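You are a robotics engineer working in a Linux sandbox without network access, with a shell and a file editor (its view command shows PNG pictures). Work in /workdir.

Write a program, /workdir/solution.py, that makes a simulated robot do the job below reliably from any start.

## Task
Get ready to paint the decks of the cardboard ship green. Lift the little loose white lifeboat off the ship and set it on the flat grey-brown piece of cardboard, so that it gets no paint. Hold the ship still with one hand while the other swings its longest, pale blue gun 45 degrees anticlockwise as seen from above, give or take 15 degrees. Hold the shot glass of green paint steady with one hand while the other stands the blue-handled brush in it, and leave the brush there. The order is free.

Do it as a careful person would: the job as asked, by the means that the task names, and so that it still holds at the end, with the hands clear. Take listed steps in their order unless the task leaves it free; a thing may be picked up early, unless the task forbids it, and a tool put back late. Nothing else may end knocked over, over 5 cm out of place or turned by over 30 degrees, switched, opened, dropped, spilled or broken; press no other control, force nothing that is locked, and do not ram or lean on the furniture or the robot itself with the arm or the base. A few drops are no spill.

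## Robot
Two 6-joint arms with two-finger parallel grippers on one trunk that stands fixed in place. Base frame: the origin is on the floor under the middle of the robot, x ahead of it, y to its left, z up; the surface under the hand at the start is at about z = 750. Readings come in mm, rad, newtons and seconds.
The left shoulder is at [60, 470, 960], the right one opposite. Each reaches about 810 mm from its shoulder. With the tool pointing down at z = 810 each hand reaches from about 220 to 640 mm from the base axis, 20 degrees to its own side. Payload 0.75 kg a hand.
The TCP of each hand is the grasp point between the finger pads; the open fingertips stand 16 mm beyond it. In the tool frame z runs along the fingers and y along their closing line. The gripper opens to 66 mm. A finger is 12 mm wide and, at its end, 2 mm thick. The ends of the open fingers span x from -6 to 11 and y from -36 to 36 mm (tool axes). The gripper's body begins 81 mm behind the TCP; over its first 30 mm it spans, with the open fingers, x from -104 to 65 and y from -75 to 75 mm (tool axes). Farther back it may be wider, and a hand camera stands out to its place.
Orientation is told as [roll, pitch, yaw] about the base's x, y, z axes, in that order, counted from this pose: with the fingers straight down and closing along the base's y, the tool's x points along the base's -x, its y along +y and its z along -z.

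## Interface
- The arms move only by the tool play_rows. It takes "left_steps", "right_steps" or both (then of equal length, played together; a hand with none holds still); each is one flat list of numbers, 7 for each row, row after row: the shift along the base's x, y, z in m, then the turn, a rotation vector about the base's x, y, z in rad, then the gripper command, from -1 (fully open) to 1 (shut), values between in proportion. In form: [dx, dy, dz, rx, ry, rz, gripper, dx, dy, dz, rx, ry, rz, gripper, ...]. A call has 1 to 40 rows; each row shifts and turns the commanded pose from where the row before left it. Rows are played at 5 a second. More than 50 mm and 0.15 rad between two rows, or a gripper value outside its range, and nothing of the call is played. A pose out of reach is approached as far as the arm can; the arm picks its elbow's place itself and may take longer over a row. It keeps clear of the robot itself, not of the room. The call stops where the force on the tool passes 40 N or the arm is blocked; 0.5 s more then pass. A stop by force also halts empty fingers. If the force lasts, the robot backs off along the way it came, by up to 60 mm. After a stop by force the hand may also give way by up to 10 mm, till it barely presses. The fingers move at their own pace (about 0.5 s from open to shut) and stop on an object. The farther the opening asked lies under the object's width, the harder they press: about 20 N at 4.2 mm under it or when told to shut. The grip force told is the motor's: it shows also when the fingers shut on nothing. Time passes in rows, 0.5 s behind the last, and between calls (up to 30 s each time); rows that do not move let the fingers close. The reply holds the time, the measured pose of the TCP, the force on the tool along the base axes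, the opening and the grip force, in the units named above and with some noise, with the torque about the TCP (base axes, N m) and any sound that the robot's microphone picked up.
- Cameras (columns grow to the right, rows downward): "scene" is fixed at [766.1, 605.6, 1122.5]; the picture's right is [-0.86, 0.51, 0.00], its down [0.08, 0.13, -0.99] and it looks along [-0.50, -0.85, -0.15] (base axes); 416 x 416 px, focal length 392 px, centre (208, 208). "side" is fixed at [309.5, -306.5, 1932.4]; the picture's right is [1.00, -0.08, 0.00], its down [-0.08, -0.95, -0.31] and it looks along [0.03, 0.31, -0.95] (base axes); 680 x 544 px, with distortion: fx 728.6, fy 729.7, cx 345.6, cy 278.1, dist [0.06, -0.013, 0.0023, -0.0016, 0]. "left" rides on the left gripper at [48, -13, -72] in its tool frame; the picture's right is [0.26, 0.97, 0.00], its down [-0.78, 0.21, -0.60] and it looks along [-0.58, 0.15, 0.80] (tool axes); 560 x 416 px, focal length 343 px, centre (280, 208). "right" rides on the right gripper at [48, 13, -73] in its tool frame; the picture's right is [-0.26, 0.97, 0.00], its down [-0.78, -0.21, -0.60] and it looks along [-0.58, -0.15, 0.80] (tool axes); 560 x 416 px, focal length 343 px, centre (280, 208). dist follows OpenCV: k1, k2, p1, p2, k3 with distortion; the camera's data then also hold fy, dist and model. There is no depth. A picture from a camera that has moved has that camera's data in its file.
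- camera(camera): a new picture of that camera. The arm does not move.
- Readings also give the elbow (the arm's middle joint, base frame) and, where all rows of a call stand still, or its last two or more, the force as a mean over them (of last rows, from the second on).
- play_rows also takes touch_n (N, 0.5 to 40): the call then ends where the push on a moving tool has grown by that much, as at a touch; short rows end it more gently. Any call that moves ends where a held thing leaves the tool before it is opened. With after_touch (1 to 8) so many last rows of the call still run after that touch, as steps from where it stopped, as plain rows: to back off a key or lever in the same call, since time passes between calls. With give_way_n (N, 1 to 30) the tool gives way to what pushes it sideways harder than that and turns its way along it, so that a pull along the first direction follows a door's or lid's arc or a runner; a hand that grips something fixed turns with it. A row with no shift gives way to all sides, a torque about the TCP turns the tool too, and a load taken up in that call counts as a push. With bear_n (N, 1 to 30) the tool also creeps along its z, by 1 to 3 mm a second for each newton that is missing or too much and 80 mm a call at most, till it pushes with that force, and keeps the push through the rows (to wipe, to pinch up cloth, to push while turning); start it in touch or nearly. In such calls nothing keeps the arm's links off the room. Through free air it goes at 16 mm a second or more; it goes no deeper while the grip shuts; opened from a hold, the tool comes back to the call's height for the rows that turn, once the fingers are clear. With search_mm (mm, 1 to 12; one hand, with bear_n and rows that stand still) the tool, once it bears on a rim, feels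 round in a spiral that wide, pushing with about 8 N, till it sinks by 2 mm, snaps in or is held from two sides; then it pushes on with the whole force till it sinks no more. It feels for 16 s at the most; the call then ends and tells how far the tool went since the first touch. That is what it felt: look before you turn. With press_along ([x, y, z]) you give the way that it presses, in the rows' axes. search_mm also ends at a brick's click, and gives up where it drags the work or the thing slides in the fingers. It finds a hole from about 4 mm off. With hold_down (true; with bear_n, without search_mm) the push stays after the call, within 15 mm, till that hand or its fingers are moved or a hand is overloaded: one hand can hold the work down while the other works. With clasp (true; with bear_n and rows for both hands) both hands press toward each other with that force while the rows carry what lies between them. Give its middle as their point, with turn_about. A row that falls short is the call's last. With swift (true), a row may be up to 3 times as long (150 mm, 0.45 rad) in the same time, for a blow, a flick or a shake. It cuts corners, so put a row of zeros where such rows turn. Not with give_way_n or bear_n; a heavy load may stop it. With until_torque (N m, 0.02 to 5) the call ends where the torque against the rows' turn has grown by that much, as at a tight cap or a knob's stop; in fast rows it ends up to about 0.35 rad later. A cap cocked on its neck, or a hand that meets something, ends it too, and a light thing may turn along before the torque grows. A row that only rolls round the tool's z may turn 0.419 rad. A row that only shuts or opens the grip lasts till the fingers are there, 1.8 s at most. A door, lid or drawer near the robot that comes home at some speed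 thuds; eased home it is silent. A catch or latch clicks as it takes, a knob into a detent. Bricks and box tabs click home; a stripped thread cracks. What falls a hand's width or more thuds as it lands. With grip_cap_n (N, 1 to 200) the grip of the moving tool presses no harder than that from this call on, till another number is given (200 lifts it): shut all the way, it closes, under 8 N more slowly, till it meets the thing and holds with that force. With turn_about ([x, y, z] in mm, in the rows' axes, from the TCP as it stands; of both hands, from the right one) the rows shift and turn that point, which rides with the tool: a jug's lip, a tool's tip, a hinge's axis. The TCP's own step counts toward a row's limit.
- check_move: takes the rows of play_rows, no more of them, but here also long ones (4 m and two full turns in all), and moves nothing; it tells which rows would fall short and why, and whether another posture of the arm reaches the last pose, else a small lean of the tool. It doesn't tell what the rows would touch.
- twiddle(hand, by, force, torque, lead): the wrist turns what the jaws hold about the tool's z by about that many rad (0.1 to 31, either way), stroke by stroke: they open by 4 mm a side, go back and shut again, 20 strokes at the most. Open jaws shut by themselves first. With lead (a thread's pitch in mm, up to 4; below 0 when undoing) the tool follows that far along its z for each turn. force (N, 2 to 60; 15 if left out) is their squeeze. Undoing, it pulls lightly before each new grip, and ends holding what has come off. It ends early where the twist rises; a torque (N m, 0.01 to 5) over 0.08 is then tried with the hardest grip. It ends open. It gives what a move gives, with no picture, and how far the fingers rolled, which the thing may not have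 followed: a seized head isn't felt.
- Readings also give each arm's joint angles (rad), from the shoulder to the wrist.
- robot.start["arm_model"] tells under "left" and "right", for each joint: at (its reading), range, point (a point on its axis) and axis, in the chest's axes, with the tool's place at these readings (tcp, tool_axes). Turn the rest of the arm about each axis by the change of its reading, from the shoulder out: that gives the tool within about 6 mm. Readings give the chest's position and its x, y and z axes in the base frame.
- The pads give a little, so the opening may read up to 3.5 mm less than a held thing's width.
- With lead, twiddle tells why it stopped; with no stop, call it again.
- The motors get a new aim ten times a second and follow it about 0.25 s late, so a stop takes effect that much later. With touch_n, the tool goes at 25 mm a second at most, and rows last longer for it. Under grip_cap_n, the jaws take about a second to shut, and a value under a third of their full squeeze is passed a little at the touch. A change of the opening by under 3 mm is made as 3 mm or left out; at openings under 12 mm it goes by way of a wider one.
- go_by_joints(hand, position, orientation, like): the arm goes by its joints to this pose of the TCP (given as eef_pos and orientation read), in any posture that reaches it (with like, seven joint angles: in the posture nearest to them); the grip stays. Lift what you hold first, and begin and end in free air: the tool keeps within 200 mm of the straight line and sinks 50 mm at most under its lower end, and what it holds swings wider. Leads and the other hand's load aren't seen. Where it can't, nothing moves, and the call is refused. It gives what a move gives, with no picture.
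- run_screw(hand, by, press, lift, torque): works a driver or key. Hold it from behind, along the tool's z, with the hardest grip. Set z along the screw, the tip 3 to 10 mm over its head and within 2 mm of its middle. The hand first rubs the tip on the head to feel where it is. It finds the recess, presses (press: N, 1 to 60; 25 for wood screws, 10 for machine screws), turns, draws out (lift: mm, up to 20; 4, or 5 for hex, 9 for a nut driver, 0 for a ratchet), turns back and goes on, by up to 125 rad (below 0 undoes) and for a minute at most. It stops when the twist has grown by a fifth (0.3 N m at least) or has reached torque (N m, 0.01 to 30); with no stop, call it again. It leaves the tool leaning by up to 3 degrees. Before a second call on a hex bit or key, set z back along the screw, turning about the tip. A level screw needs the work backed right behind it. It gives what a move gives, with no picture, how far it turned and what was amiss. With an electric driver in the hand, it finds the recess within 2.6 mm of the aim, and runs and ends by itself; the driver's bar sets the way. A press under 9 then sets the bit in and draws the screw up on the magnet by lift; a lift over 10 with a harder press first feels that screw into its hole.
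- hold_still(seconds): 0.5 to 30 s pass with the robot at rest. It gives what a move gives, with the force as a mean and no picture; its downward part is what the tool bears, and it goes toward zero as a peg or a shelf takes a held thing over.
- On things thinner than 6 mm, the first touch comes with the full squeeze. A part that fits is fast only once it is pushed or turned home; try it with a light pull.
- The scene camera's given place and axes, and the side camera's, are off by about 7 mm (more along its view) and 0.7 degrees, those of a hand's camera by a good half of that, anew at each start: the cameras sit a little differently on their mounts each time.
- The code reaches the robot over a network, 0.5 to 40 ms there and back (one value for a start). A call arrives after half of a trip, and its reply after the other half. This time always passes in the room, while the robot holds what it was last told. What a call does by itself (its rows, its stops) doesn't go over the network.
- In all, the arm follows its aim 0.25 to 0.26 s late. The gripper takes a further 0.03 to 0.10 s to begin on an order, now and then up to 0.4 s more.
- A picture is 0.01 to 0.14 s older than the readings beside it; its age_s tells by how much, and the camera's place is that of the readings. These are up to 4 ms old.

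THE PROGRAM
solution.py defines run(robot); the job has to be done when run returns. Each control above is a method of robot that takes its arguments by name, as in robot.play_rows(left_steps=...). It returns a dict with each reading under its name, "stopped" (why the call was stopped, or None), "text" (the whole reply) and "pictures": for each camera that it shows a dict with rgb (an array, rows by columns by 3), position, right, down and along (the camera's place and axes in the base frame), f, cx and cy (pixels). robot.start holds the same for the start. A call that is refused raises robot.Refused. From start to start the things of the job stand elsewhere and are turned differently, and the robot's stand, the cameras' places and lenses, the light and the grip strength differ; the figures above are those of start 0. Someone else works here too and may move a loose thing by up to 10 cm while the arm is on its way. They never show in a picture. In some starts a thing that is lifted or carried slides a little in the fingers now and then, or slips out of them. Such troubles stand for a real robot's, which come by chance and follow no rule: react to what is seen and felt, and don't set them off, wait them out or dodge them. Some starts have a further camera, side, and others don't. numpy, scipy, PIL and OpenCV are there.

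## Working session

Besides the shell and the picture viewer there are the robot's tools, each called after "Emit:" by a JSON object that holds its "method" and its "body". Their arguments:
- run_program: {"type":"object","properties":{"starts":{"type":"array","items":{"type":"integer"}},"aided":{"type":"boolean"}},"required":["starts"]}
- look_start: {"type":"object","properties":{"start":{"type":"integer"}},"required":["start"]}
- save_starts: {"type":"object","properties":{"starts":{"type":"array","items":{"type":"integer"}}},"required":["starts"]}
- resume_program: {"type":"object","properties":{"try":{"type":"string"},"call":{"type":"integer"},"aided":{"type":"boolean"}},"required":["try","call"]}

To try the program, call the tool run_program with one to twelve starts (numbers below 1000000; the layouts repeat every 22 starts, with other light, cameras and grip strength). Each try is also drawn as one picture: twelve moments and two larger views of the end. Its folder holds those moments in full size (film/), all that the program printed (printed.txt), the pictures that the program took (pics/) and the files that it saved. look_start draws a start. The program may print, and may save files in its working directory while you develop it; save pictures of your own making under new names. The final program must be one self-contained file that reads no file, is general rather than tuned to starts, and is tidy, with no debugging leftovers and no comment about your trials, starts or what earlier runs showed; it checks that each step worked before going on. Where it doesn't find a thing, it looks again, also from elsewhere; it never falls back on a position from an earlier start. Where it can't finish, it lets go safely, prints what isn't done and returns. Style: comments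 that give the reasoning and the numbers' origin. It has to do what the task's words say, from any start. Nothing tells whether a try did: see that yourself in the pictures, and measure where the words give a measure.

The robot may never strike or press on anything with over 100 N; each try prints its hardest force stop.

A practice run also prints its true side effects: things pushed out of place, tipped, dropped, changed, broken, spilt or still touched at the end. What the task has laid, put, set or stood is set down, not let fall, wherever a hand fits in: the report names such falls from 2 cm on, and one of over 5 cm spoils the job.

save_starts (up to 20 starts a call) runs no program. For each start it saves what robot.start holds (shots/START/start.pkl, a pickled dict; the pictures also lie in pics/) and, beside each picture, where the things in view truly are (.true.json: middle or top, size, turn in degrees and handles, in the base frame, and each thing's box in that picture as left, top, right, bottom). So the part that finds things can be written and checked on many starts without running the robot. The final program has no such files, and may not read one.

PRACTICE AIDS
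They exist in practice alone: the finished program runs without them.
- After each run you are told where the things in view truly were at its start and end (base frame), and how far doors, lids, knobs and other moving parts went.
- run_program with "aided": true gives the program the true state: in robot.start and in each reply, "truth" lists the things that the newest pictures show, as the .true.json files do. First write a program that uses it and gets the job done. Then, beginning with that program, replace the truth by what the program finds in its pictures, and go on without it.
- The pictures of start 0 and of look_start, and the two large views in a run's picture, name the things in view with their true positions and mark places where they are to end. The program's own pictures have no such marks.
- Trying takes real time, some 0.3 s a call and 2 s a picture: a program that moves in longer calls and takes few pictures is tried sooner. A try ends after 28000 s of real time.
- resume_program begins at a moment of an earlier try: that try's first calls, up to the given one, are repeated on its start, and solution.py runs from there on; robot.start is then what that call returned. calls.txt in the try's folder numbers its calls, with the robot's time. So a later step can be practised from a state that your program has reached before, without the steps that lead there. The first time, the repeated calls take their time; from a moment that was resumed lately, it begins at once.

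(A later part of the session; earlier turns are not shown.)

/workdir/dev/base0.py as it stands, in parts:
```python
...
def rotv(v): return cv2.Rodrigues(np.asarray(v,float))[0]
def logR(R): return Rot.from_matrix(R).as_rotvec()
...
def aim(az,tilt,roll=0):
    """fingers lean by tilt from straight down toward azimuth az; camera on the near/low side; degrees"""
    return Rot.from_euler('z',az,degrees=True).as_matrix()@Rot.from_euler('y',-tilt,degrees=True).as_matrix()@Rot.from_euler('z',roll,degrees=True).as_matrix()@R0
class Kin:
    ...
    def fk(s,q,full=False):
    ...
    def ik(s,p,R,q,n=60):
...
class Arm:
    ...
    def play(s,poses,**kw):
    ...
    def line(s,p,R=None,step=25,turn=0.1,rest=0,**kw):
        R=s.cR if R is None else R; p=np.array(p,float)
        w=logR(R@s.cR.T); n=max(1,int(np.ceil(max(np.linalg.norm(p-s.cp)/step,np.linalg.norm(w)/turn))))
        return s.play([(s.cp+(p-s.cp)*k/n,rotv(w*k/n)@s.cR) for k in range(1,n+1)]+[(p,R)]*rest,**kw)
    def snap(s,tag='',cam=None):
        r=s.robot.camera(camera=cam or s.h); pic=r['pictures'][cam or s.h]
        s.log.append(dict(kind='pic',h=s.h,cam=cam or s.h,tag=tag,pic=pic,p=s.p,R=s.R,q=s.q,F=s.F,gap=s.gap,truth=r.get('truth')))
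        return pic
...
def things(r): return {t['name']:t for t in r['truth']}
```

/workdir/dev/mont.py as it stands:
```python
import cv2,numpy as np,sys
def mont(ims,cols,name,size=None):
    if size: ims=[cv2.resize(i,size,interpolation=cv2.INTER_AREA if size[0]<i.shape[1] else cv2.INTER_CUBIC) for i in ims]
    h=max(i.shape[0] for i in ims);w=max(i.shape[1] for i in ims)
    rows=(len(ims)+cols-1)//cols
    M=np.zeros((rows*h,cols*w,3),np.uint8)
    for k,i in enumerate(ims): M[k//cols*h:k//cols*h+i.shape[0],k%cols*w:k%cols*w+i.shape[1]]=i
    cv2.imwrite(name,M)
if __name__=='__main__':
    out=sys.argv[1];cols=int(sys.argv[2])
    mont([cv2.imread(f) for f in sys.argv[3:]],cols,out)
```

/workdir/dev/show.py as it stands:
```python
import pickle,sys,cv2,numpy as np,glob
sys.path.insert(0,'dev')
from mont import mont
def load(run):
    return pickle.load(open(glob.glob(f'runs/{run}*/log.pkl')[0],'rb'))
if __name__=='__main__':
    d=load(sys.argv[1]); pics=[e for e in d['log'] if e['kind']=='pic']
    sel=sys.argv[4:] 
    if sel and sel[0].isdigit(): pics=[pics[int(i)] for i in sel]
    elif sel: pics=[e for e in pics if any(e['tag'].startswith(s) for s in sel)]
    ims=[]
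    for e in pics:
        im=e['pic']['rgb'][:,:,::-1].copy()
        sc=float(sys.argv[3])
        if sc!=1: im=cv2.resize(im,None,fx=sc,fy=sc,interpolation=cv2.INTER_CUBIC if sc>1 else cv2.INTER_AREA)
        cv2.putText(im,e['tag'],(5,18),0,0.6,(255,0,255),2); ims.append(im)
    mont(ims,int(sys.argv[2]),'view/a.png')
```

View /workdir/view/b.png

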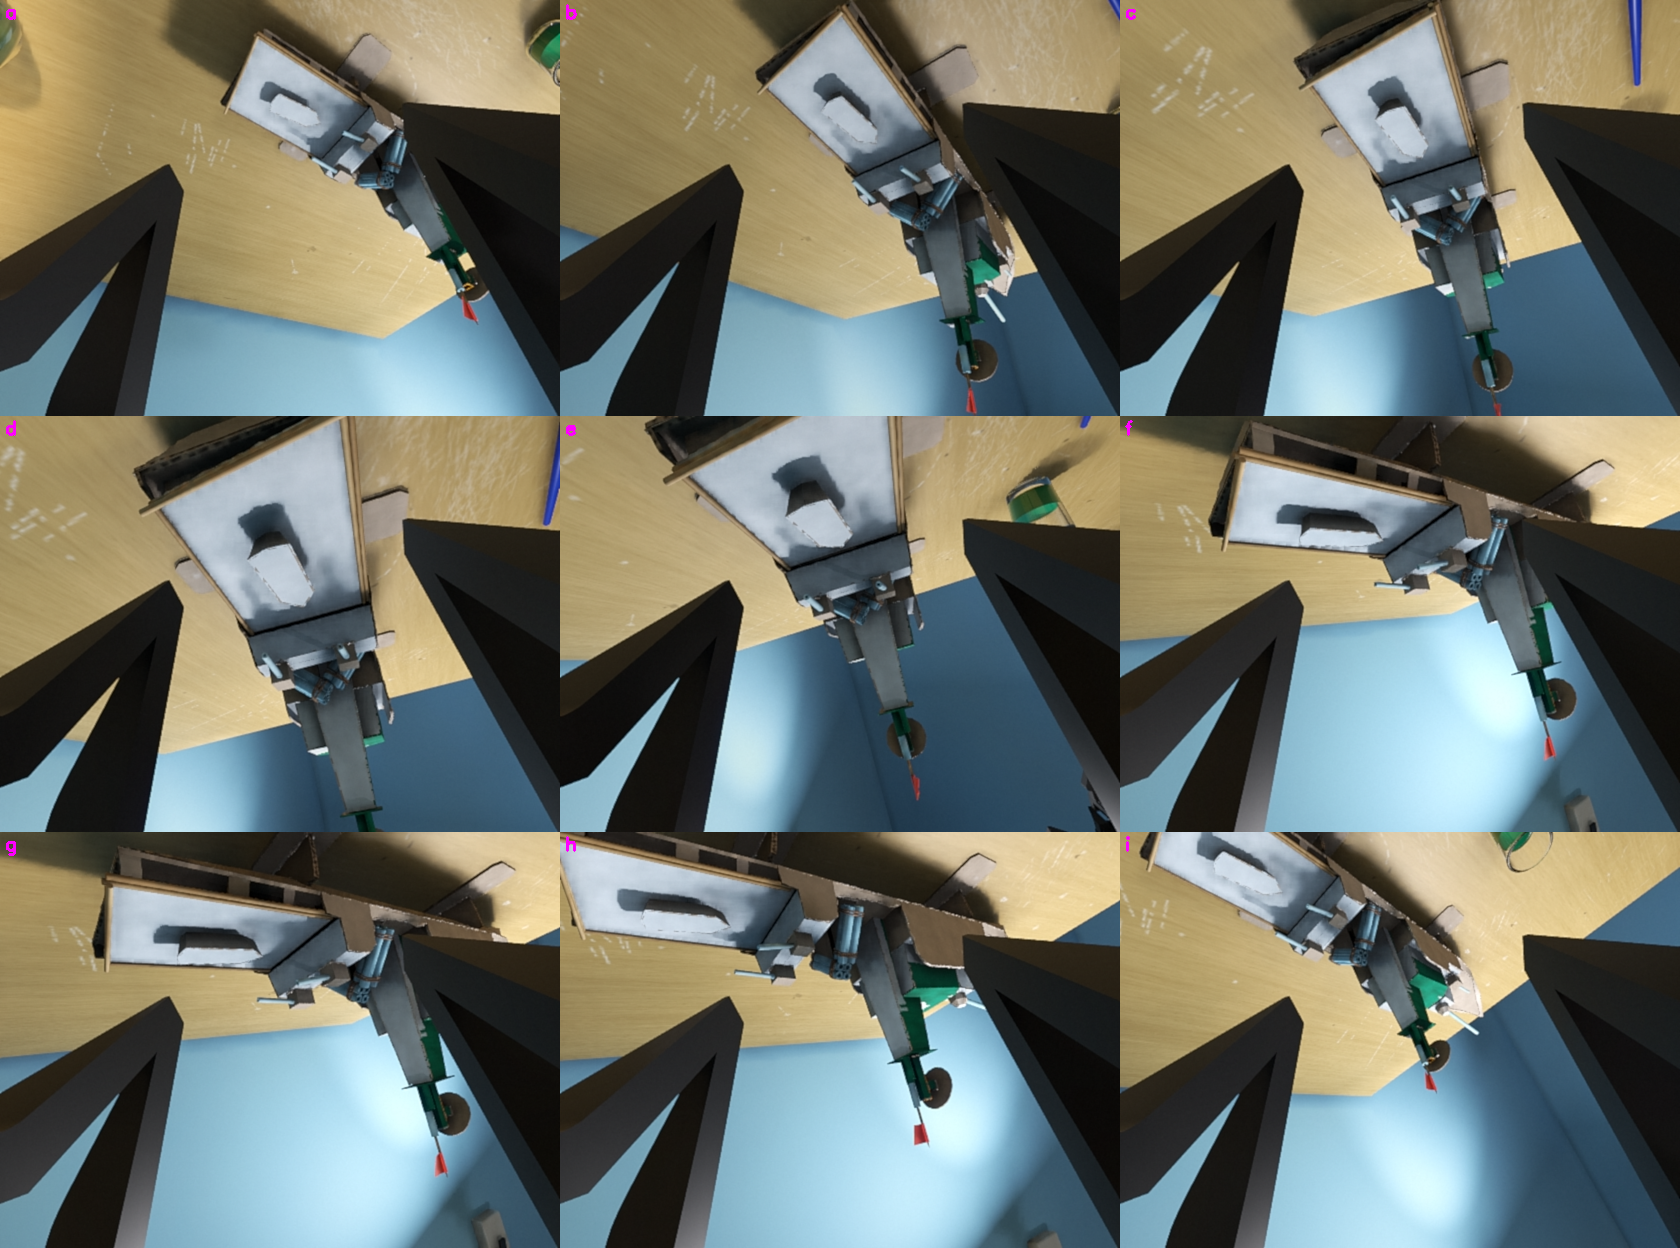

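View /workdir/view/a.png

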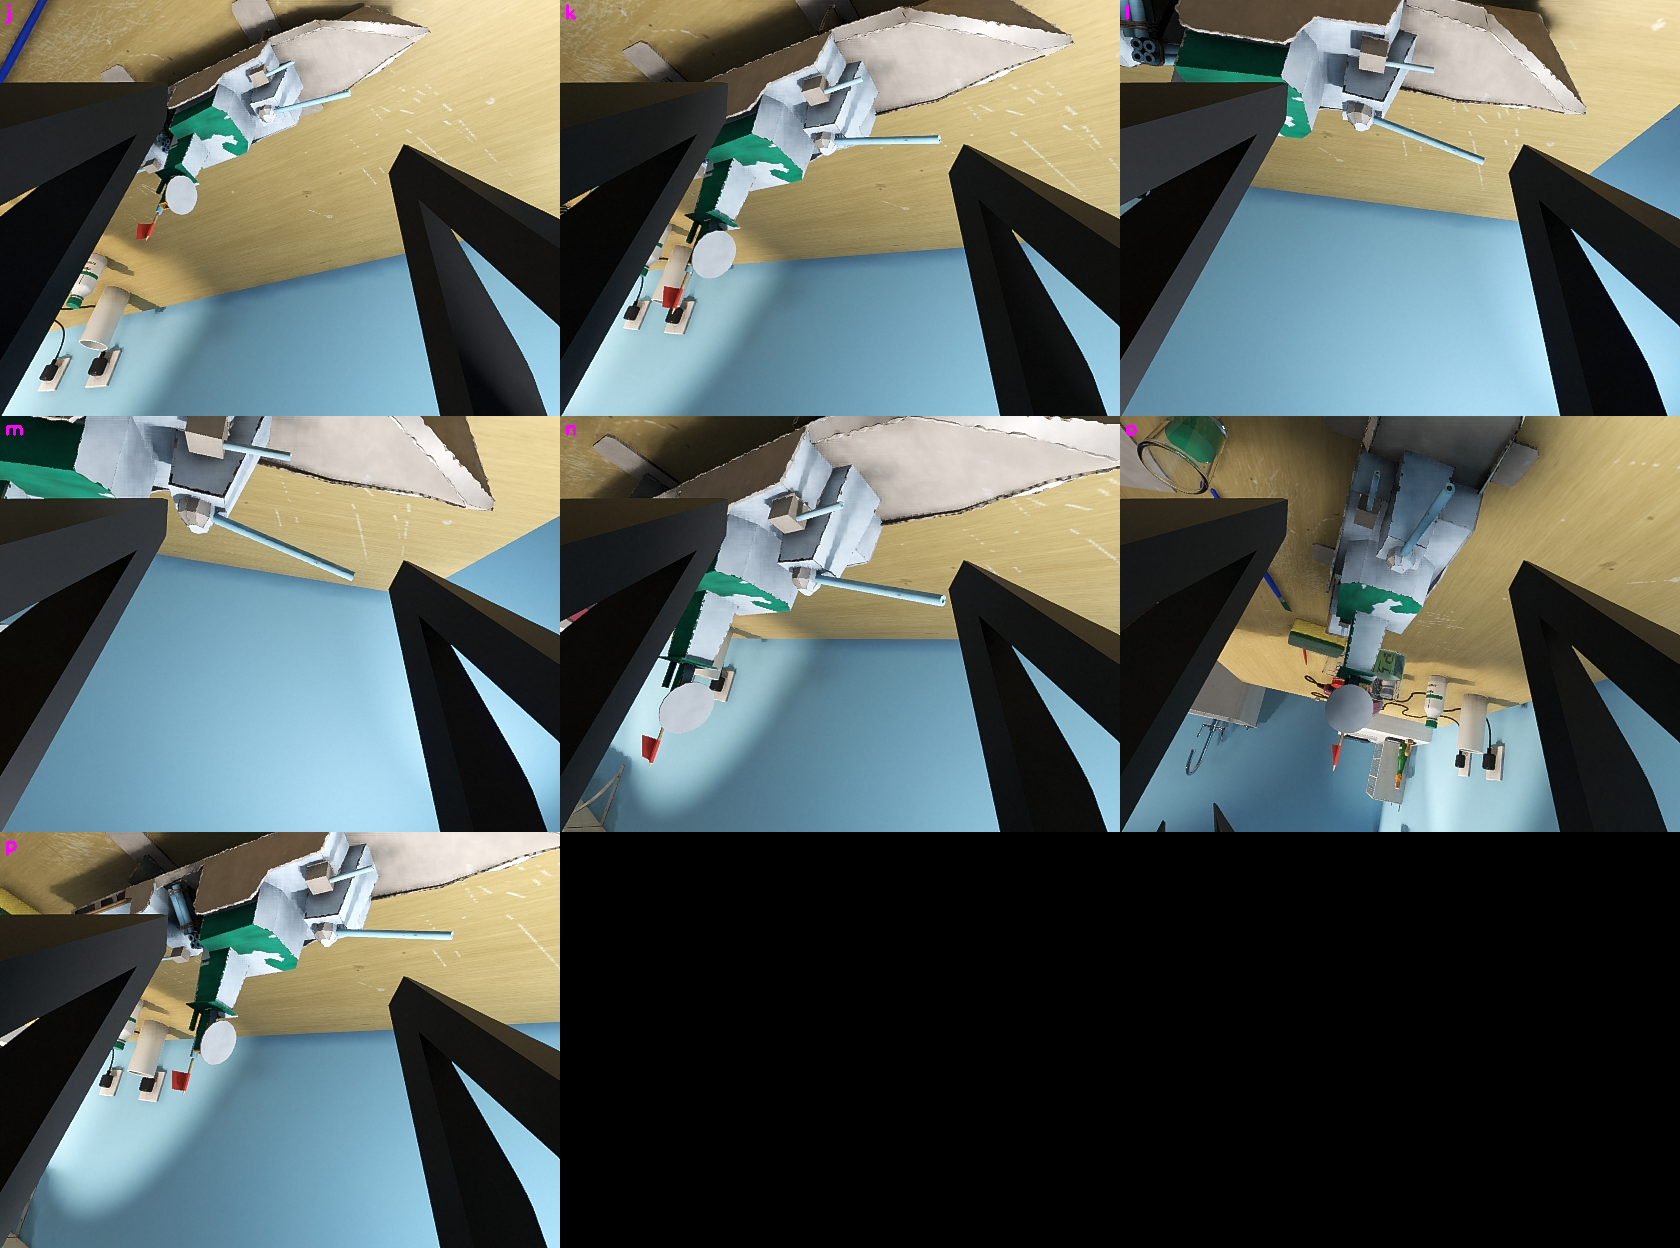

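```bash
cd /workdir; python3 - <<'E'
import sys; sys.path.insert(0,'dev')
from show import *
from base0 import *
d=load('004')
K={h:Kin(d['start'],h) for h in ['left','right']}
for e in d['log']:
    if e['kind']=='pic':
        p=e['pic']; pf,Rf=K[e['h']].fk(e['q'])
        C=np.c_[p['right'],p['down'],p['along']]
        print(e['tag'],'fk-read',(pf-e['p']).round(1),np.degrees(logR(Rf@e['R'].T)).round(2),'cam in tool',(e['R'].T@(p['position']-e['p'])).round(1),(e['R'].T@C[:,2]).round(3))
e=[e for e in d['log'] if e['kind']=='pic'][0]
print(e['truth']); print(e['pic'].keys())
E
cat runs/004_start4/pics/005_right.json; cat runs/004_start4/calls.txt | head -20
```

```text
a fk-read [-0.1  0.2 -0.1] [0.03 0.03 0.01] cam in tool [ 47.3  13.1 -73.3] [-0.575 -0.152  0.804]
b fk-read [-0.1  0.3 -0. ] [0.02 0.04 0.  ] cam in tool [ 46.8  12.8 -73.4] [-0.576 -0.152  0.803]
c fk-read [-0.2  0.3 -0.2] [0.03 0.   0.07] cam in tool [ 47.1  12.4 -73. ] [-0.576 -0.15   0.803]
d fk-read [-0.6  0.4 -0.5] [-0.05  0.09  0.11] cam in tool [ 47.2  12.2 -73. ] [-0.575 -0.15   0.804]
e fk-read [ 0.5 -0.2  0.1] [-0.04 -0.09  0.06] cam in tool [ 46.8  12.2 -72.8] [-0.576 -0.151  0.804]
f fk-read [ 0.2 -0.2 -0.5] [-0.09  0.02  0.01] cam in tool [ 46.6  13.  -72.7] [-0.575 -0.151  0.804]
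g fk-read [-0.4 -0.1 -0.6] [-0.08  0.07  0.08] cam in tool [ 46.7  12.8 -72.9] [-0.575 -0.151  0.804]
h fk-read [-0.1  0.  -0.4] [-0.09  0.07  0.  ] cam in tool [ 46.6  13.2 -72.8] [-0.574 -0.152  0.804]
i fk-read [-0.3 -0.  -0.4] [-0.09 -0.02 -0.  ] cam in tool [ 46.9  13.1 -73.2] [-0.574 -0.152  0.804]
j fk-read [-0.3  0.2 -0. ] [-0.03  0.03  0.03] cam in tool [ 50.1 -12.5 -71.1] [-0.576  0.152  0.803]
k fk-read [-0.   0.6 -0.7] [-0.04  0.01  0.09] cam in tool [ 50.2 -12.6 -71.5] [-0.577  0.153  0.802]
l fk-read [-0.1  0.5 -0.3] [ 0.05 -0.07 -0.07] cam in tool [ 49.9 -12.4 -71. ] [-0.576  0.153  0.803]
m fk-read [-0.4 -0.3  0.2] [-0.07 -0.04 -0.05] cam in tool [ 49.4 -12.6 -70.9] [-0.576  0.154  0.803]
n fk-read [-0.2  0.5  0.1] [-0.02  0.05  0.07] cam in tool [ 49.9 -12.4 -71.4] [-0.576  0.154  0.803]
o fk-read [-0.2  0.5 -0.3] [ 0.05 -0.01  0.  ] cam in tool [ 50.4 -13.  -71.6] [-0.577  0.152  0.802]
p fk-read [ 0.1 -0.2 -0.1] [-0.03 -0.05 -0.04] cam in tool [ 49.9 -12.7 -71.4] [-0.577  0.153  0.802]
[{'name': 'lifeboat', 'centre': [520.0, -118.0, 806.0], 'size': [46.0, 16.0, 10.0], 'yaw': -90.0, 'tilt': 1, 'foot_top_z': [800.0, 811.0]}, {'name': 'cardboard test panel', 'centre': [243.0, 2.0, 751.0], 'size': [150.0, 90.0, 2.0], 'yaw': -168.0, 'tilt': 0, 'foot_top_z': [750.0, 752.0]}, {'name': 'cardboard ship', 'centre': [535.0, 34.0, 843.0], 'size': [422.0, 140.0, 186.0], 'yaw': -96.0, 'tilt': 0, 'foot_top_z': [750.0, 936.0]}, {'name': 'gun turret', 'centre': [543.0, 121.0, 849.0], 'handles': [[546.0, 152.0, 854.0]], 'moves': 'turns', 'axis': [0.0, 0.0, 1.0], 'pivot': [542.0, 106.0, 842.0], 'now': 0.0, 'shut_open': [0.0, 70.0]}, {'name': 'shot glass of paint', 'centre': [383.0, 68.0, 775.0], 'size': [43.0, 42.0, 50.0], 'yaw': -61.0, 'tilt': 0, 'foot_top_z': [750.0, 800.0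]}, {'name': 'flat paint brush', 'centre': [387.0, -131.0, 754.0], 'size': [253.0, 11.0, 8.0], 'yaw': -81.0, 'tilt': 0, 'foot_top_z': [749.0, 758.0]}, {'name': 'red flag', 'centre': [534.0, 12.0, 938.0], 'size': [14.0, 3.0, 43.0], 'yaw': -96.0, 'tilt': 0, 'foot_top_z': [916.0, 959.0]}, {'name': 'sponge', 'centre': [455.0, -325.0, 766.0], 'corners': [[504.0, -303.0, 753.0], [416.0, -288.0, 753.0], [406.0, -347.0, 767.0], [494.0, -362.0, 779.0]], 'top_z': 782.0}, {'name': 'rinse jar', 'centre': [590.0, -360.0, 792.0], 'size': [64.0, 64.0, 85.0], 'yaw': -90.0, 'tilt': 0, 'foot_top_z': [750.0, 835.0]}, {'name': 'empty shot glass', 'centre': [490.0, -425.0, 775.0], 'size': [43.0, 42.0, 50.0], 'yaw': -90.0, 'tilt': 0, 'foot_top_z': [750.0, 800.0]}, {'name': 'red paint pot cap', 'centre': [510.0, -515.0, 798.0], 'size': [43.0, 43.0, 11.0], 'yaw': -90.0, 'tilt': 0, 'foot_top_z': [792.0, 803.0]}, {'name': 'round paint brush', 'centre': [415.0, -496.0, 753.0], 'size': [188.0, 6.0, 6.0], 'yaw': 88.0, 'tilt': 0, 'foot_top_z': [750.0, 756.0]}, {'name': 'red paint pot', 'centre': [510.0, -515.0, 775.0], 'size': [44.0, 44.0, 50.0], 'yaw': -90.0, 'tilt': 0, 'foot_top_z': [750.0, 800.0]}, {'name': 'lamp arm', 'centre': [634.0, 418.0, 1353.0], 'handles': [[688.0, 455.0, 1450.0]], 'moves': 'turns', 'axis': [0.0, 0.0, 1.0], 'pivot': [905.0, 620.0, 1450.0], 'now': 0.0, 'shut_open': [0.0, 35.0]}]
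dict_keys(['position', 'right', 'down', 'along', 'f', 'cx', 'cy', 'age_s', 'rgb'])
{"position": [408.5, -211.3, 1060.0], "right": [-0.5105, 0.8576, 0.0621], "down": [0.6311, 0.3247, 0.7045], "along": [0.584, 0.3988, -0.707], "f": 343.3, "cx": 280.0, "cy": 208.0, "age_s": 0.028}1 2.4 s play_rows
2 4.3 s play_rows
3 6.4 s play_rows
4 6.4 s camera
5 8.0 s play_rows
6 8.0 s camera
7 9.5 s play_rows
8 9.5 s camera
9 10.8 s play_rows
10 10.9 s camera
11 12.4 s play_rows
12 12.4 s camera
13 14.5 s play_rows
14 14.6 s camera
15 15.7 s play_rows
16 15.7 s camera
17 17.1 s play_rows
18 17.1 s camera
19 18.9 s play_rows
20 18.9 s camera
```

```bash
cd /workdir; cat > dev/ov.py <<'E'
import sys; sys.path.insert(0,'dev')
from show import *
from base0 import *
def proj(p,X):
    C=np.c_[p['right'],p['down'],p['along']]; x=(np.atleast_2d(X)-p['position'])@C
    return x[:,:2]/x[:,2:]*p['f']+[p['cx'],p['cy']]
if __name__=='__main__':
    d=load(sys.argv[1]); ims=[]
    for e in d['log']:
        if e['kind']!='pic' or e['tag'] not in sys.argv[2:]: continue
        im=e['pic']['rgb'][:,:,::-1].copy()
        for t in e['truth']:
            for X in [t['centre']]+t.get('handles',[])+([t['pivot']] if 'pivot' in t else []):
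                u=proj(e['pic'],np.array(X))[0]; cv2.drawMarker(im,tuple(int(v) for v in u),(255,0,255),0,10)
        for X in [[0,33,16],[0,-33,16],[0,0,0]]:
            u=proj(e['pic'],e['p']+e['R']@X)[0]; cv2.drawMarker(im,tuple(int(v) for v in u),(0,255,0),0,10)
        ims.append(im)
    mont(ims,3,'view/a.png')
E
python3 dev/ov.py 004 a d i j m o
```

```text
(no output)
```

View /workdir/view/a.png

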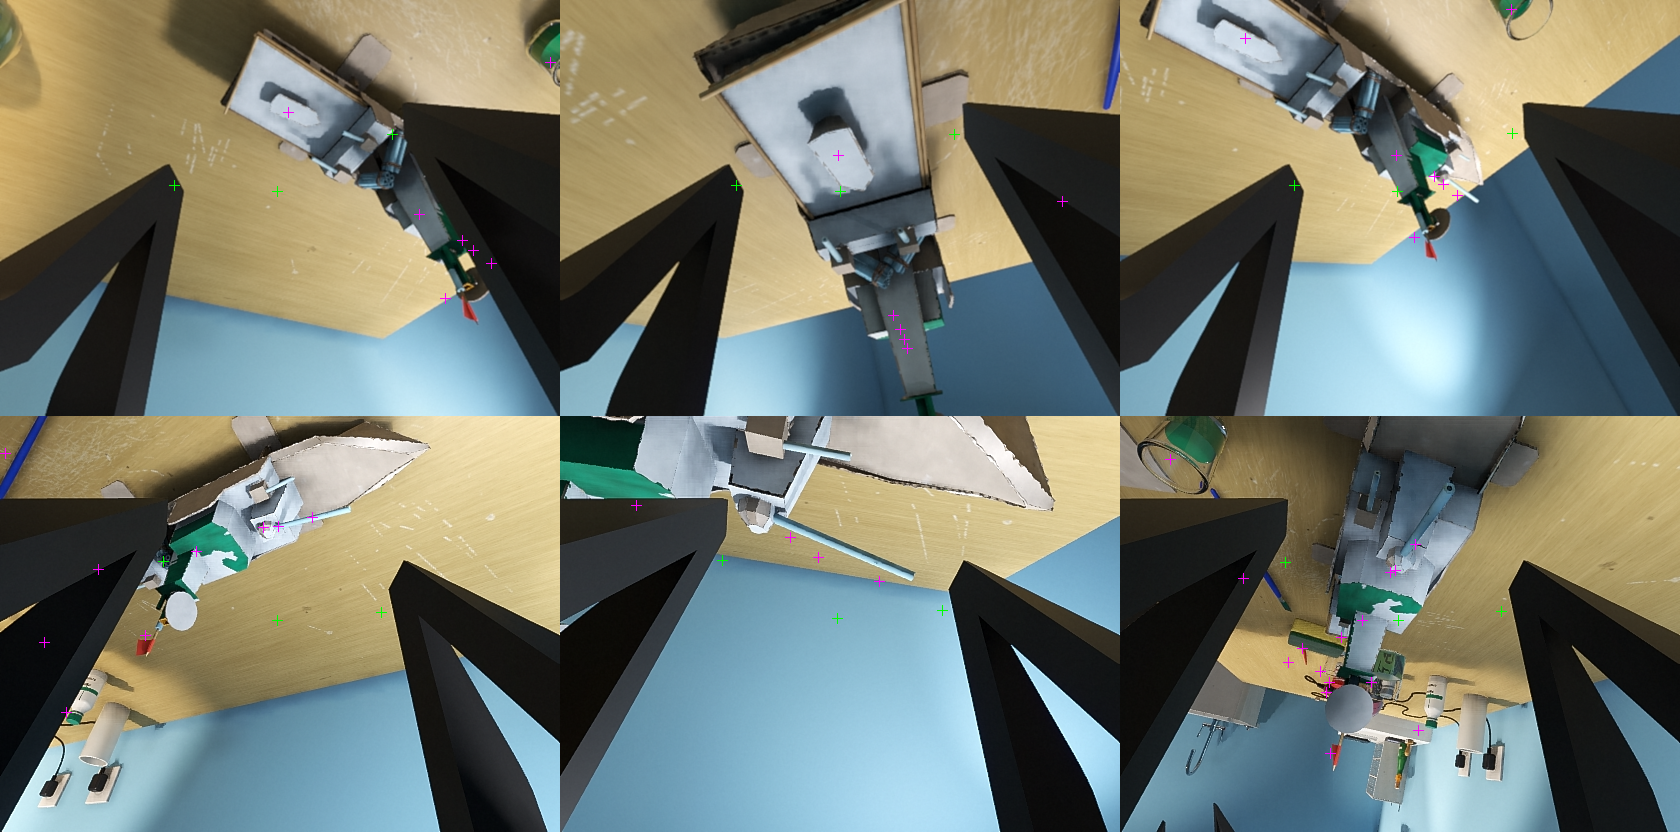

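```bash
cd /workdir; cat >> dev/base0.py <<'E'
def jmove(a,q1,dq=0.09,rest=1):
    q0=a.kin.ik(a.cp,a.cR,a.q)
    if q0 is None: q0=a.q
    n=max(1,int(np.ceil(np.abs(q1-q0).max()/dq)))
    while True:
        P=[a.kin.fk(q0+(q1-q0)*k/n) for k in range(n+1)]
        if all(np.linalg.norm(u[0]-v[0])<40 and np.linalg.norm(logR(u[1]@v[1].T))<0.13 for u,v in zip(P,P[1:])): break
        n+=1
    return a.play(P[1:]+[P[-1]]*rest)
E
cat > dev/e2.py <<'E'
def run(robot):
    log=[]
    L=Arm(robot,'left',log);Rr=Arm(robot,'right',log)
    T=things(robot.start)
    sx=T['cardboard ship']['centre'][0]
    rng=np.random.default_rng(int(robot.start['left_eef_pos'][0]*10))
    try:
        for a,o,sg in [(Rr,L,1),(L,Rr,-1)]:
            jmove(o,o.kin.ik(np.array([330,sg*480,1080.]),aim(0,0),o.q))
            n=0
            while n<36:
                p=np.array([rng.uniform(280,sx-110),rng.uniform(-230,30) if sg>0 else rng.uniform(-20,180),rng.uniform(880,1040)])
                az=np.degrees(np.arctan2(p[1]+sg*470,p[0]-60))
                R=aim(az+rng.uniform(-60,60),rng.uniform(-20,30),rng.uniform(-50,50))
                q=a.kin.ik(p,R,a.q)
                if q is None or q[4]<0.4 or q[2]<0.7 or abs(q[3])>1.4 or q[4]>2.1: continue
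                jmove(a,q); a.snap(f'{a.h[0]}{n}'); n+=1
                if n%6==0:
                    for dz in ([0,0,-15],[0,0,15],[0,12,0],[0,-12,0]):
                        a.line(a.cp+dz,rest=1); a.snap(f'{a.h[0]}{n}s')
            a.line(np.r_[a.cp[:2],1060])
    finally:
        pickle.dump(dict(log=log,start=robot.start),open('log.pkl','wb'))
E
cat dev/base0.py dev/e2.py > solution.py
```

```text
(no output)
```

Emit:
{"method": "run_program", "body": {"starts": [2,3], "aided": true}}

```text
start 2: the program ran to its end; ended at 265 s after 244 calls; force stops 0; side effects: none; picture: runs/005_start2/film.png
truly, at the start (base frame, mm): lifeboat middle [570.0, -118.0, 806.0], turned -90.0 degrees; cardboard test panel middle [256.0, 12.0, 751.0], turned 101.0 degrees; cardboard ship middle [585.0, 34.0, 843.0], turned -96.0 degrees; gun turret middle [593.0, 121.0, 849.0], turned to 0.0 degrees (shut 0.0, open 70.0); shot glass of paint middle [391.0, 107.0, 775.0], turned 154.0 degrees; flat paint brush middle [327.0, -146.0, 754.0], turned 3.0 degrees; red flag middle [584.0, 12.0, 938.0], turned -96.0 degrees
truly, at the end (base frame, mm): lifeboat middle [570.0, -118.0, 806.0], turned -90.0 degrees; cardboard test panel middle [256.0, 12.0, 751.0], turned 101.0 degrees; cardboard ship middle [585.0, 34.0, 843.0], turned -96.0 degrees; gun turret middle [593.0, 121.0, 849.0], turned to 0.0 degrees (shut 0.0, open 70.0); shot glass of paint middle [391.0, 107.0, 775.0], turned 154.0 degrees; flat paint brush middle [327.0, -146.0, 754.0], turned 3.0 degrees; red flag middle [584.0, 12.0, 938.0], turned -96.0 degrees; round paint brush middle [465.0, -496.0, 753.0], turned 88.0 degrees; red paint pot cap middle [560.0, -515.0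, 798.0], turned -90.0 degrees; empty shot glass middle [540.0, -425.0, 775.0], turned -90.0 degrees; red paint pot middle [560.0, -515.0, 775.0], turned -90.0 degrees; sponge middle [505.0, -325.0, 766.0]; grey paint pot cap middle [670.0, -500.0, 798.0], turned -90.0 degrees; rinse jar middle [640.0, -360.0, 792.0], turned -90.0 degrees
truly, parts that move: gun turret turns from 0 (shut) to 70 (open) degrees: 0 at the start, 0 to 0 on the way, 0 at the end; dryer switch slides from 0 (shut) to 22 (open) mm: -0 at the start, -0 to -0 on the way, -0 at the end

start 3: the program ran to its end; ended at 311 s after 244 calls; force stops 0; side effects: none; picture: runs/005_start3/film.png
truly, at the start (base frame, mm): lifeboat middle [570.0, -218.0, 806.0], turned -90.0 degrees; cardboard test panel middle [239.0, -58.0, 751.0], turned -139.0 degrees; cardboard ship middle [585.0, -66.0, 843.0], turned -96.0 degrees; gun turret middle [593.0, 21.0, 849.0], turned to 0.0 degrees (shut 0.0, open 70.0); shot glass of paint middle [425.0, 103.0, 775.0], turned 3.0 degrees; flat paint brush middle [408.0, -245.0, 754.0], turned 73.0 degrees; red flag middle [584.0, -88.0, 938.0], turned -96.0 degrees
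truly, at the end (base frame, mm): lifeboat middle [570.0, -218.0, 806.0], turned -90.0 degrees; cardboard test panel middle [239.0, -58.0, 751.0], turned -139.0 degrees; cardboard ship middle [585.0, -66.0, 843.0], turned -96.0 degrees; gun turret middle [593.0, 21.0, 849.0], turned to 0.0 degrees (shut 0.0, open 70.0); shot glass of paint middle [425.0, 103.0, 775.0], turned 3.0 degrees; flat paint brush middle [408.0, -245.0, 754.0], turned 73.0 degrees; red flag middle [584.0, -88.0, 938.0], turned -96.0 degrees; sponge middle [505.0, -425.0, 766.0]; round paint brush middle [465.0, -596.0, 753.0], turned 88.0 degrees; empty shot glass middle [540.0, -525.0, 775.0], turned -90.0 degrees; red paint pot cap middle [560.0, -615.0, 798.0], turned -90.0 degrees; red paint pot middle [560.0, -615.0, 775.0], turned -90.0 degrees; rinse jar middle [640.0, -460.0, 792.0], turned -90.0 degrees; lamp arm middle [684.0, 318.0, 1353.0], turned to 0.0 degrees (shut 0.0, open 35.0)
truly, parts that move: gun turret turns from 0 (shut) to 70 (open) degrees: 0 at the start, 0 to 0 on the way, 0 at the end; lamp arm turns from 0 (shut) to 35 (open) degrees: 0 at the start, 0 to 0 on the way, 0 at the end
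```

```bash
cd /workdir; cat > dev/rect.py <<'E'
import sys; sys.path.insert(0,'dev')
from show import *
from base0 import *
def camC(p): return np.c_[p['right'],p['down'],p['along']]
def Kmat(p): return np.array([[p['f'],0,p['cx']],[0,p['f'],p['cy']],[0,0,1]])
X0,Y0,S=150,-450,1.0
def homog(p,C=None,pos=None,z=750):
    C=camC(p) if C is None else C; pos=p['position'] if pos is None else pos
    A=np.array([[S,0,X0],[0,S,Y0],[0,0,z]],float); A[:,2]-=pos
    return Kmat(p)@C.T@A
def rect(p,im=None,size=(650,800),**k):
    im=p['rgb'] if im is None else im
    H=homog(p,**k)
    out=cv2.warpPerspective(im,H,size,flags=cv2.INTER_LINEAR|cv2.WARP_INVERSE_MAP)
    yy,xx=np.mgrid[:size[1],:size[0]]
    out[(H[2,0]*xx+H[2,1]*yy+H[2,2])<=0]=0
    return out
if __name__=='__main__':
    d=load(sys.argv[1]); pics=[e for e in d['log'] if e['kind']=='pic']
    ims=[]
    for i in sys.argv[2:]:
        e=pics[int(i)]; r=rect(e['pic']); g=np.log(r.astype(np.float32).mean(2)+8)
        hp=cv2.GaussianBlur(g,(0,0),0.8)-cv2.GaussianBlur(g,(0,0),5)
        ims+=[r[:,:,::-1],cv2.cvtColor(np.clip(128+hp*2500,0,255).astype(np.uint8),cv2.COLOR_GRAY2BGR)]
    mont(ims,4,'view/a.png',size=(455,560))
E
python3 dev/rect.py 005_start2 0 1 2 70
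```

```text
(no output)
```

View /workdir/view/a.png

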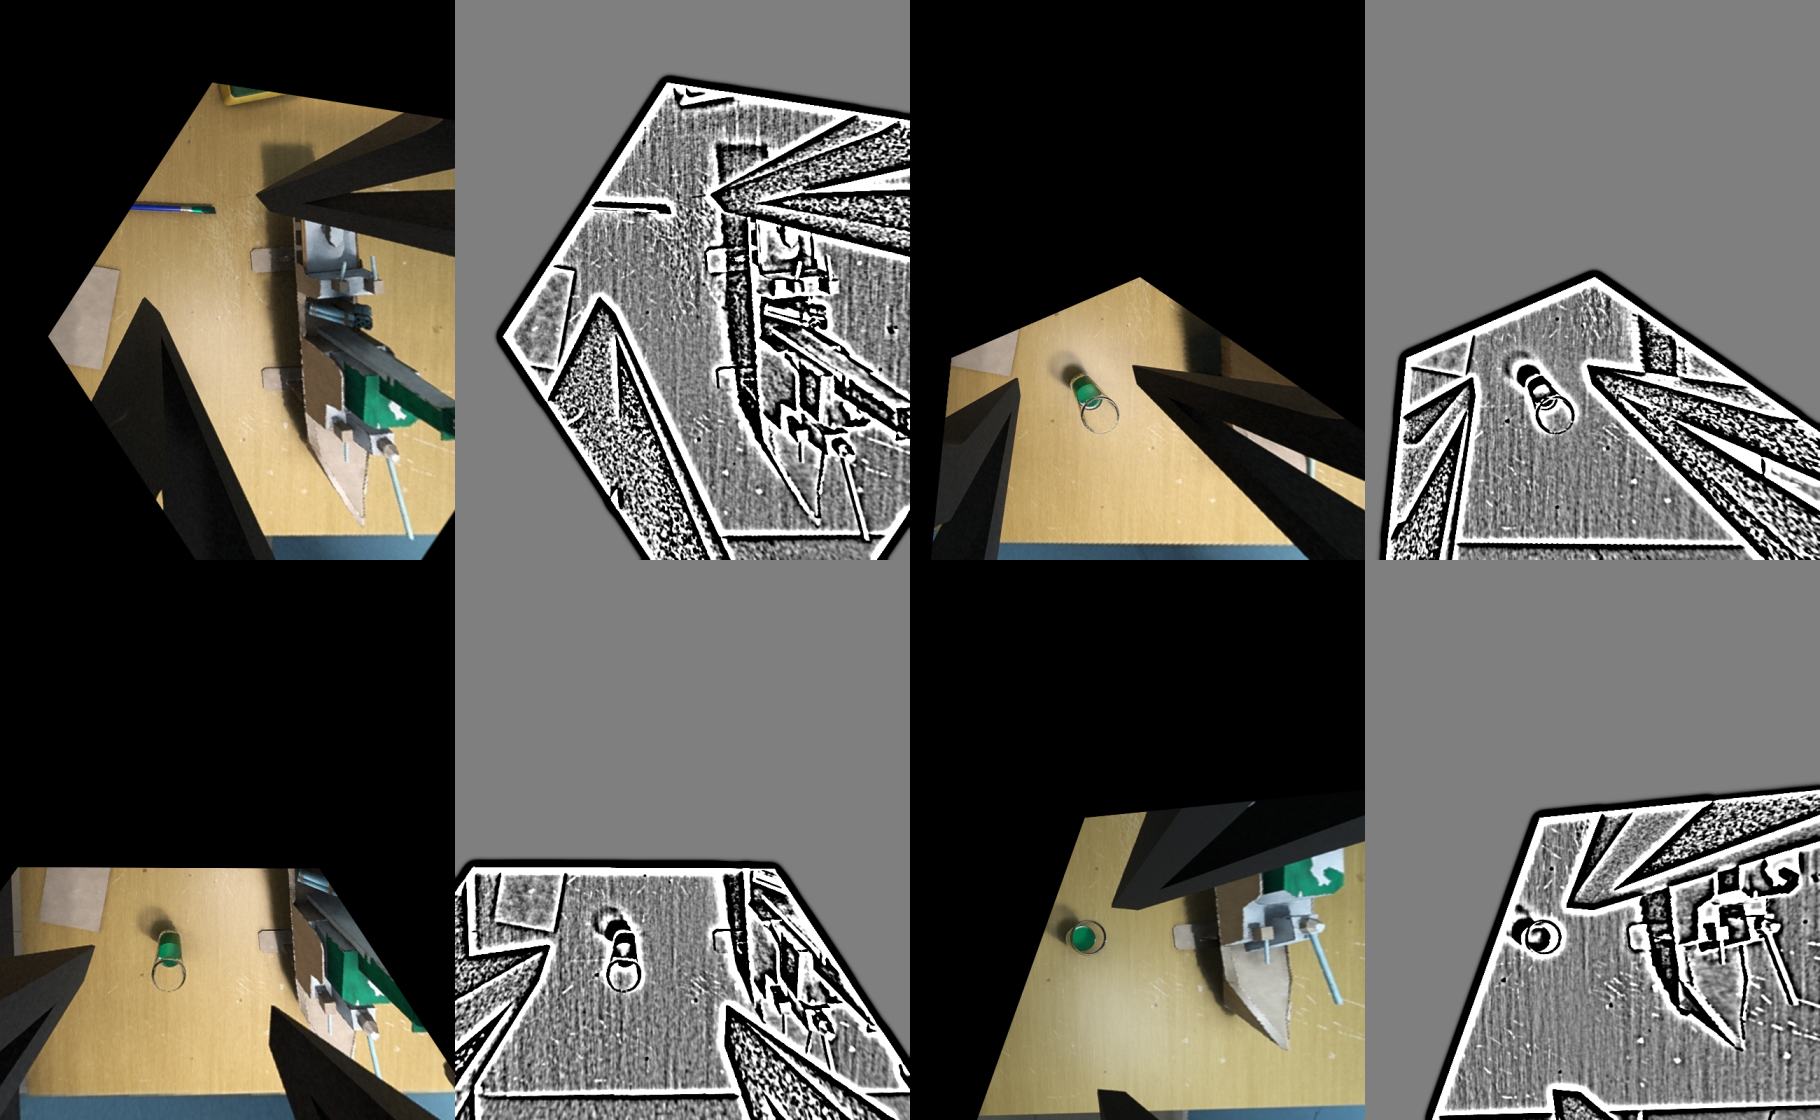

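```bash
cd /workdir; cat > dev/ba.py <<'E'
import sys; sys.path.insert(0,'dev')
from rect import *
from scipy.optimize import least_squares
from scipy.sparse import lil_matrix
import itertools,time
def woodmask(rgb):
    f=cv2.GaussianBlur(rgb.astype(np.float32),(0,0),2)+4
    a=np.log(f[...,0]/f[...,1]); b=np.log(f[...,1]/f[...,2])
    m=(b>0.2)&(a>-0.03)&(a<0.45)&(f.mean(2)>55)&(b>a*1.3)
    m=cv2.morphologyEx(m.astype(np.uint8),cv2.MORPH_CLOSE,np.ones((7,7)))
    return cv2.erode(m,np.ones((7,7)))
def prep(p):
    m=woodmask(p['rgb']).astype(np.float32); g=np.log(p['rgb'].astype(np.float32)@np.float32([.25,.35,.4])+8)
    return g,m
def tex(p,gm,C,pos):
    g=rect(p,gm[0],C=C,pos=pos); m=(rect(p,gm[1],C=C,pos=pos)>0.99).astype(np.float32)
    yy,xx=np.mgrid[:m.shape[0],:m.shape[1]]
    dist=np.sqrt((xx*S+X0-pos[0])**2+(yy*S+Y0-pos[1])**2+(750-pos[2])**2)
    m*= (dist**2/abs(750-pos[2])<900)
    G=lambda a,s:cv2.GaussianBlur(a,(0,0),s)
    hp=(G(g*m,0.9)/(G(m,0.9)+1e-4)-G(g*m,3.5)/(G(m,3.5)+1e-4))*m
    hp=hp-0.8*cv2.blur(hp,(1,31))*m
    sd=np.sqrt(G(hp*hp,12)/(G(m,12)+1e-4))+1e-3
    return np.clip(hp/sd,-4,4).astype(np.float32),m
def match(A,B,r,w=20,step=24):
    out=[]
    (a,ma),(b,mb)=A,B
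    fa=cv2.blur(ma,(2*w,2*w));fb=cv2.blur(mb,(2*w,2*w))
    for y in range(w+r,a.shape[0]-w-r,step):
        for x in range(w+r,a.shape[1]-w-r,step):
            if fa[y,x]<0.8 or fb[y,x]<0.6: continue
            c=cv2.matchTemplate(b[y-w-r:y+w+r+1,x-w-r:x+w+r+1]+1e-6,a[y-w:y+w+1,x-w:x+w+1],cv2.TM_CCORR_NORMED)
            _,v,_,(i,j)=cv2.minMaxLoc(c)
            if v<0.3 or v>1.0 or i in(0,2*r) or j in (0,2*r): continue
            dx=(c[j,i-1]-c[j,i+1])/(2*(c[j,i-1]+c[j,i+1]-2*v)); dy=(c[j-1,i]-c[j+1,i])/(2*(c[j-1,i]+c[j+1,i]-2*v))
            out.append([x,y,x+i-r+dx,y+j-r+dy,v])
    return np.array(out).reshape(-1,5)
def run(name):
    d=load(name); pics=[e for e in d['log'] if e['kind']=='pic']; N=len(pics)
    C0=[Rot.from_matrix(camC(e['pic'])).as_matrix() for e in pics];P0=[np.array(e['pic']['position']) for e in pics]
    gm=[prep(e['pic']) for e in pics]
    x=np.zeros((N,6))
    for it,(r,nb) in enumerate([(30,8),(20,10),(8,14),(4,20)]):
        C=[rotv(x[i,3:])@C0[i] for i in range(N)];P=[P0[i]+x[i,:3] for i in range(N)]
        T=[tex(pics[i]['pic'],gm[i],C[i],P[i]) for i in range(N)]
        Ms=np.array([t[1][::8,::8].ravel() for t in T]); ov=Ms@Ms.T; np.fill_diagonal(ov,0)
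        pairs=set()
        for i in range(N):
            order=np.argsort(-ov[i]); 
            for j in list(order[:nb//2])+list(np.random.permutation(order[:50])[:nb//2]):
                if ov[i,j]>60: pairs.add((min(i,j),max(i,j)))
        I=[];Jn=[];Ra=[];Rb=[]
        for i,j in pairs:
            m=match(T[i],T[j],r)
            if len(m)<8: continue
            H,inl=cv2.findHomography(m[:,:2],m[:,2:4],cv2.RANSAC,1.0)
            if H is None or inl.sum()<8: continue
            m=m[inl[:,0]>0]
            if len(m)>30: m=m[np.random.permutation(len(m))[:30]]
            for k,cols,L in ((i,slice(0,2),Ra),(j,slice(2,4),Rb)):
                X=np.c_[m[:,cols]*S+[X0,Y0],np.full(len(m),750.)]
                v=(X-P[k])@C[k]; L.append(v/np.linalg.norm(v,axis=1)[:,None])
            I+=[i]*len(m);Jn+=[j]*len(m)
        I=np.array(I);Jn=np.array(Jn);Ra=np.concatenate(Ra);Rb=np.concatenate(Rb)
        def hit(C,P,idx,v):
            w=np.einsum('nij,nj->ni',C[idx],v); t=(750-P[idx,2])/w[:,2]; X=P[idx]+t[:,None]*w
            D=np.zeros((len(v),2,3));D[:,0,0]=D[:,1,1]=1;D[:,:,2]=-w[:,:2]/w[:,2:]
            a=X-P[idx]; Sk=np.zeros((len(v),3,3));Sk[:,0,1]=a[:,2];Sk[:,0,2]=-a[:,1];Sk[:,1,0]=-a[:,2];Sk[:,1,2]=a[:,0];Sk[:,2,0]=a[:,1];Sk[:,2,1]=-a[:,0]
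            return X[:,:2],np.concatenate([D,D@Sk],2)
        from scipy.sparse import coo_matrix
        for k in range(12):
            C=np.array([rotv(x[i,3:])@C0[i] for i in range(N)]);P=np.array(P0)+x[:,:3]
            Xa,Ja=hit(C,P,I,Ra);Xb,Jb=hit(C,P,Jn,Rb); e=Xa-Xb
            sc=max(0.5,10*0.6**k) if it<2 else 0.5
            w=1/np.sqrt(1+(e**2).sum(1)/sc**2)/0.4
            # scale gauge: hold the mean camera height, so that shrinking the world is no gain
            n=len(e); rows=np.repeat(np.arange(2*n),6)
            Jm=coo_matrix((np.r_[(Ja*w[:,None,None]).ravel(),-(Jb*w[:,None,None]).ravel()],(np.r_[rows,rows],np.r_[(np.repeat(I,2)[:,None]*6+np.arange(6)).ravel(),(np.repeat(Jn,2)[:,None]*6+np.arange(6)).ravel()])),shape=(2*n,6*N)).tocsr()
            Hs=(Jm.T@Jm).toarray(); g=Jm.T@(e*w[:,None]).ravel()
            pr=np.tile([1/15**2]*3+[1/0.06**2]*3,N)
            Hs+=np.diag(pr); g+=pr*x.ravel()
            cnt=np.bincount(np.r_[I,Jn],minlength=N)
            u=np.zeros((N,6));u[:,:3]=(np.array(P0)-np.r_[np.mean(P0,0)[:2],750])*(cnt>50)[:,None];u=u.ravel()/np.linalg.norm(u)
            Hs+=np.outer(u,u)*1e3; g+=1e3*u*(u@x.ravel())
            dx=-np.linalg.solve(Hs,g).reshape(N,6)
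            x[:,:3]+=dx[:,:3]; x[:,3:]=[logR(rotv(dx[i,3:])@rotv(x[i,3:])) for i in range(N)]
        sd=np.sqrt(np.diag(np.linalg.inv(Hs))).reshape(N,6)
        print(it,len(pairs),len(e),'median err',np.median(np.linalg.norm(e,axis=1)).round(3),'linked',(cnt>50).sum(),'of',N,flush=True)
    C=np.array([rotv(x[i,3:])@C0[i] for i in range(N)]);P=np.array(P0)+x[:,:3]
    pickle.dump(dict(C=C,P=P,cnt=cnt,x=x),open(f'dev/ba_{name}.pkl','wb'))
    acc=0;ws=0
    for i in range(N):
        if cnt[i]>50:
            t,m=tex(pics[i]['pic'],gm[i],C[i],P[i]);acc=acc+t*m;ws=ws+m
    cv2.imwrite(f'view/mos_{name}.png',np.clip(128+60*acc/(ws+1),0,255).astype(np.uint8))
if __name__=='__main__': run(sys.argv[1])
E
export OMP_NUM_THREADS=1; time (python3 dev/ba.py 005_start2 & python3 dev/ba.py 005_start3; wait); python3 dev/mont.py view/a.png 2 view/mos_005*
```

```text
0 754 20511 median err 0.273 linked 120 of 120
0 752 15686 median err 0.286 linked 120 of 120
1 929 26628 median err 0.129 linked 120 of 120
1 937 27627 median err 0.134 linked 120 of 120
2 1252 35697 median err 0.129 linked 120 of 120
2 1251 36840 median err 0.131 linked 120 of 120
3 1699 48429 median err 0.128 linked 120 of 120
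3 1700 50059 median err 0.128 linked 120 of 120
real	2m29.127s
user	4m40.831s
sys	0m4.225s
```

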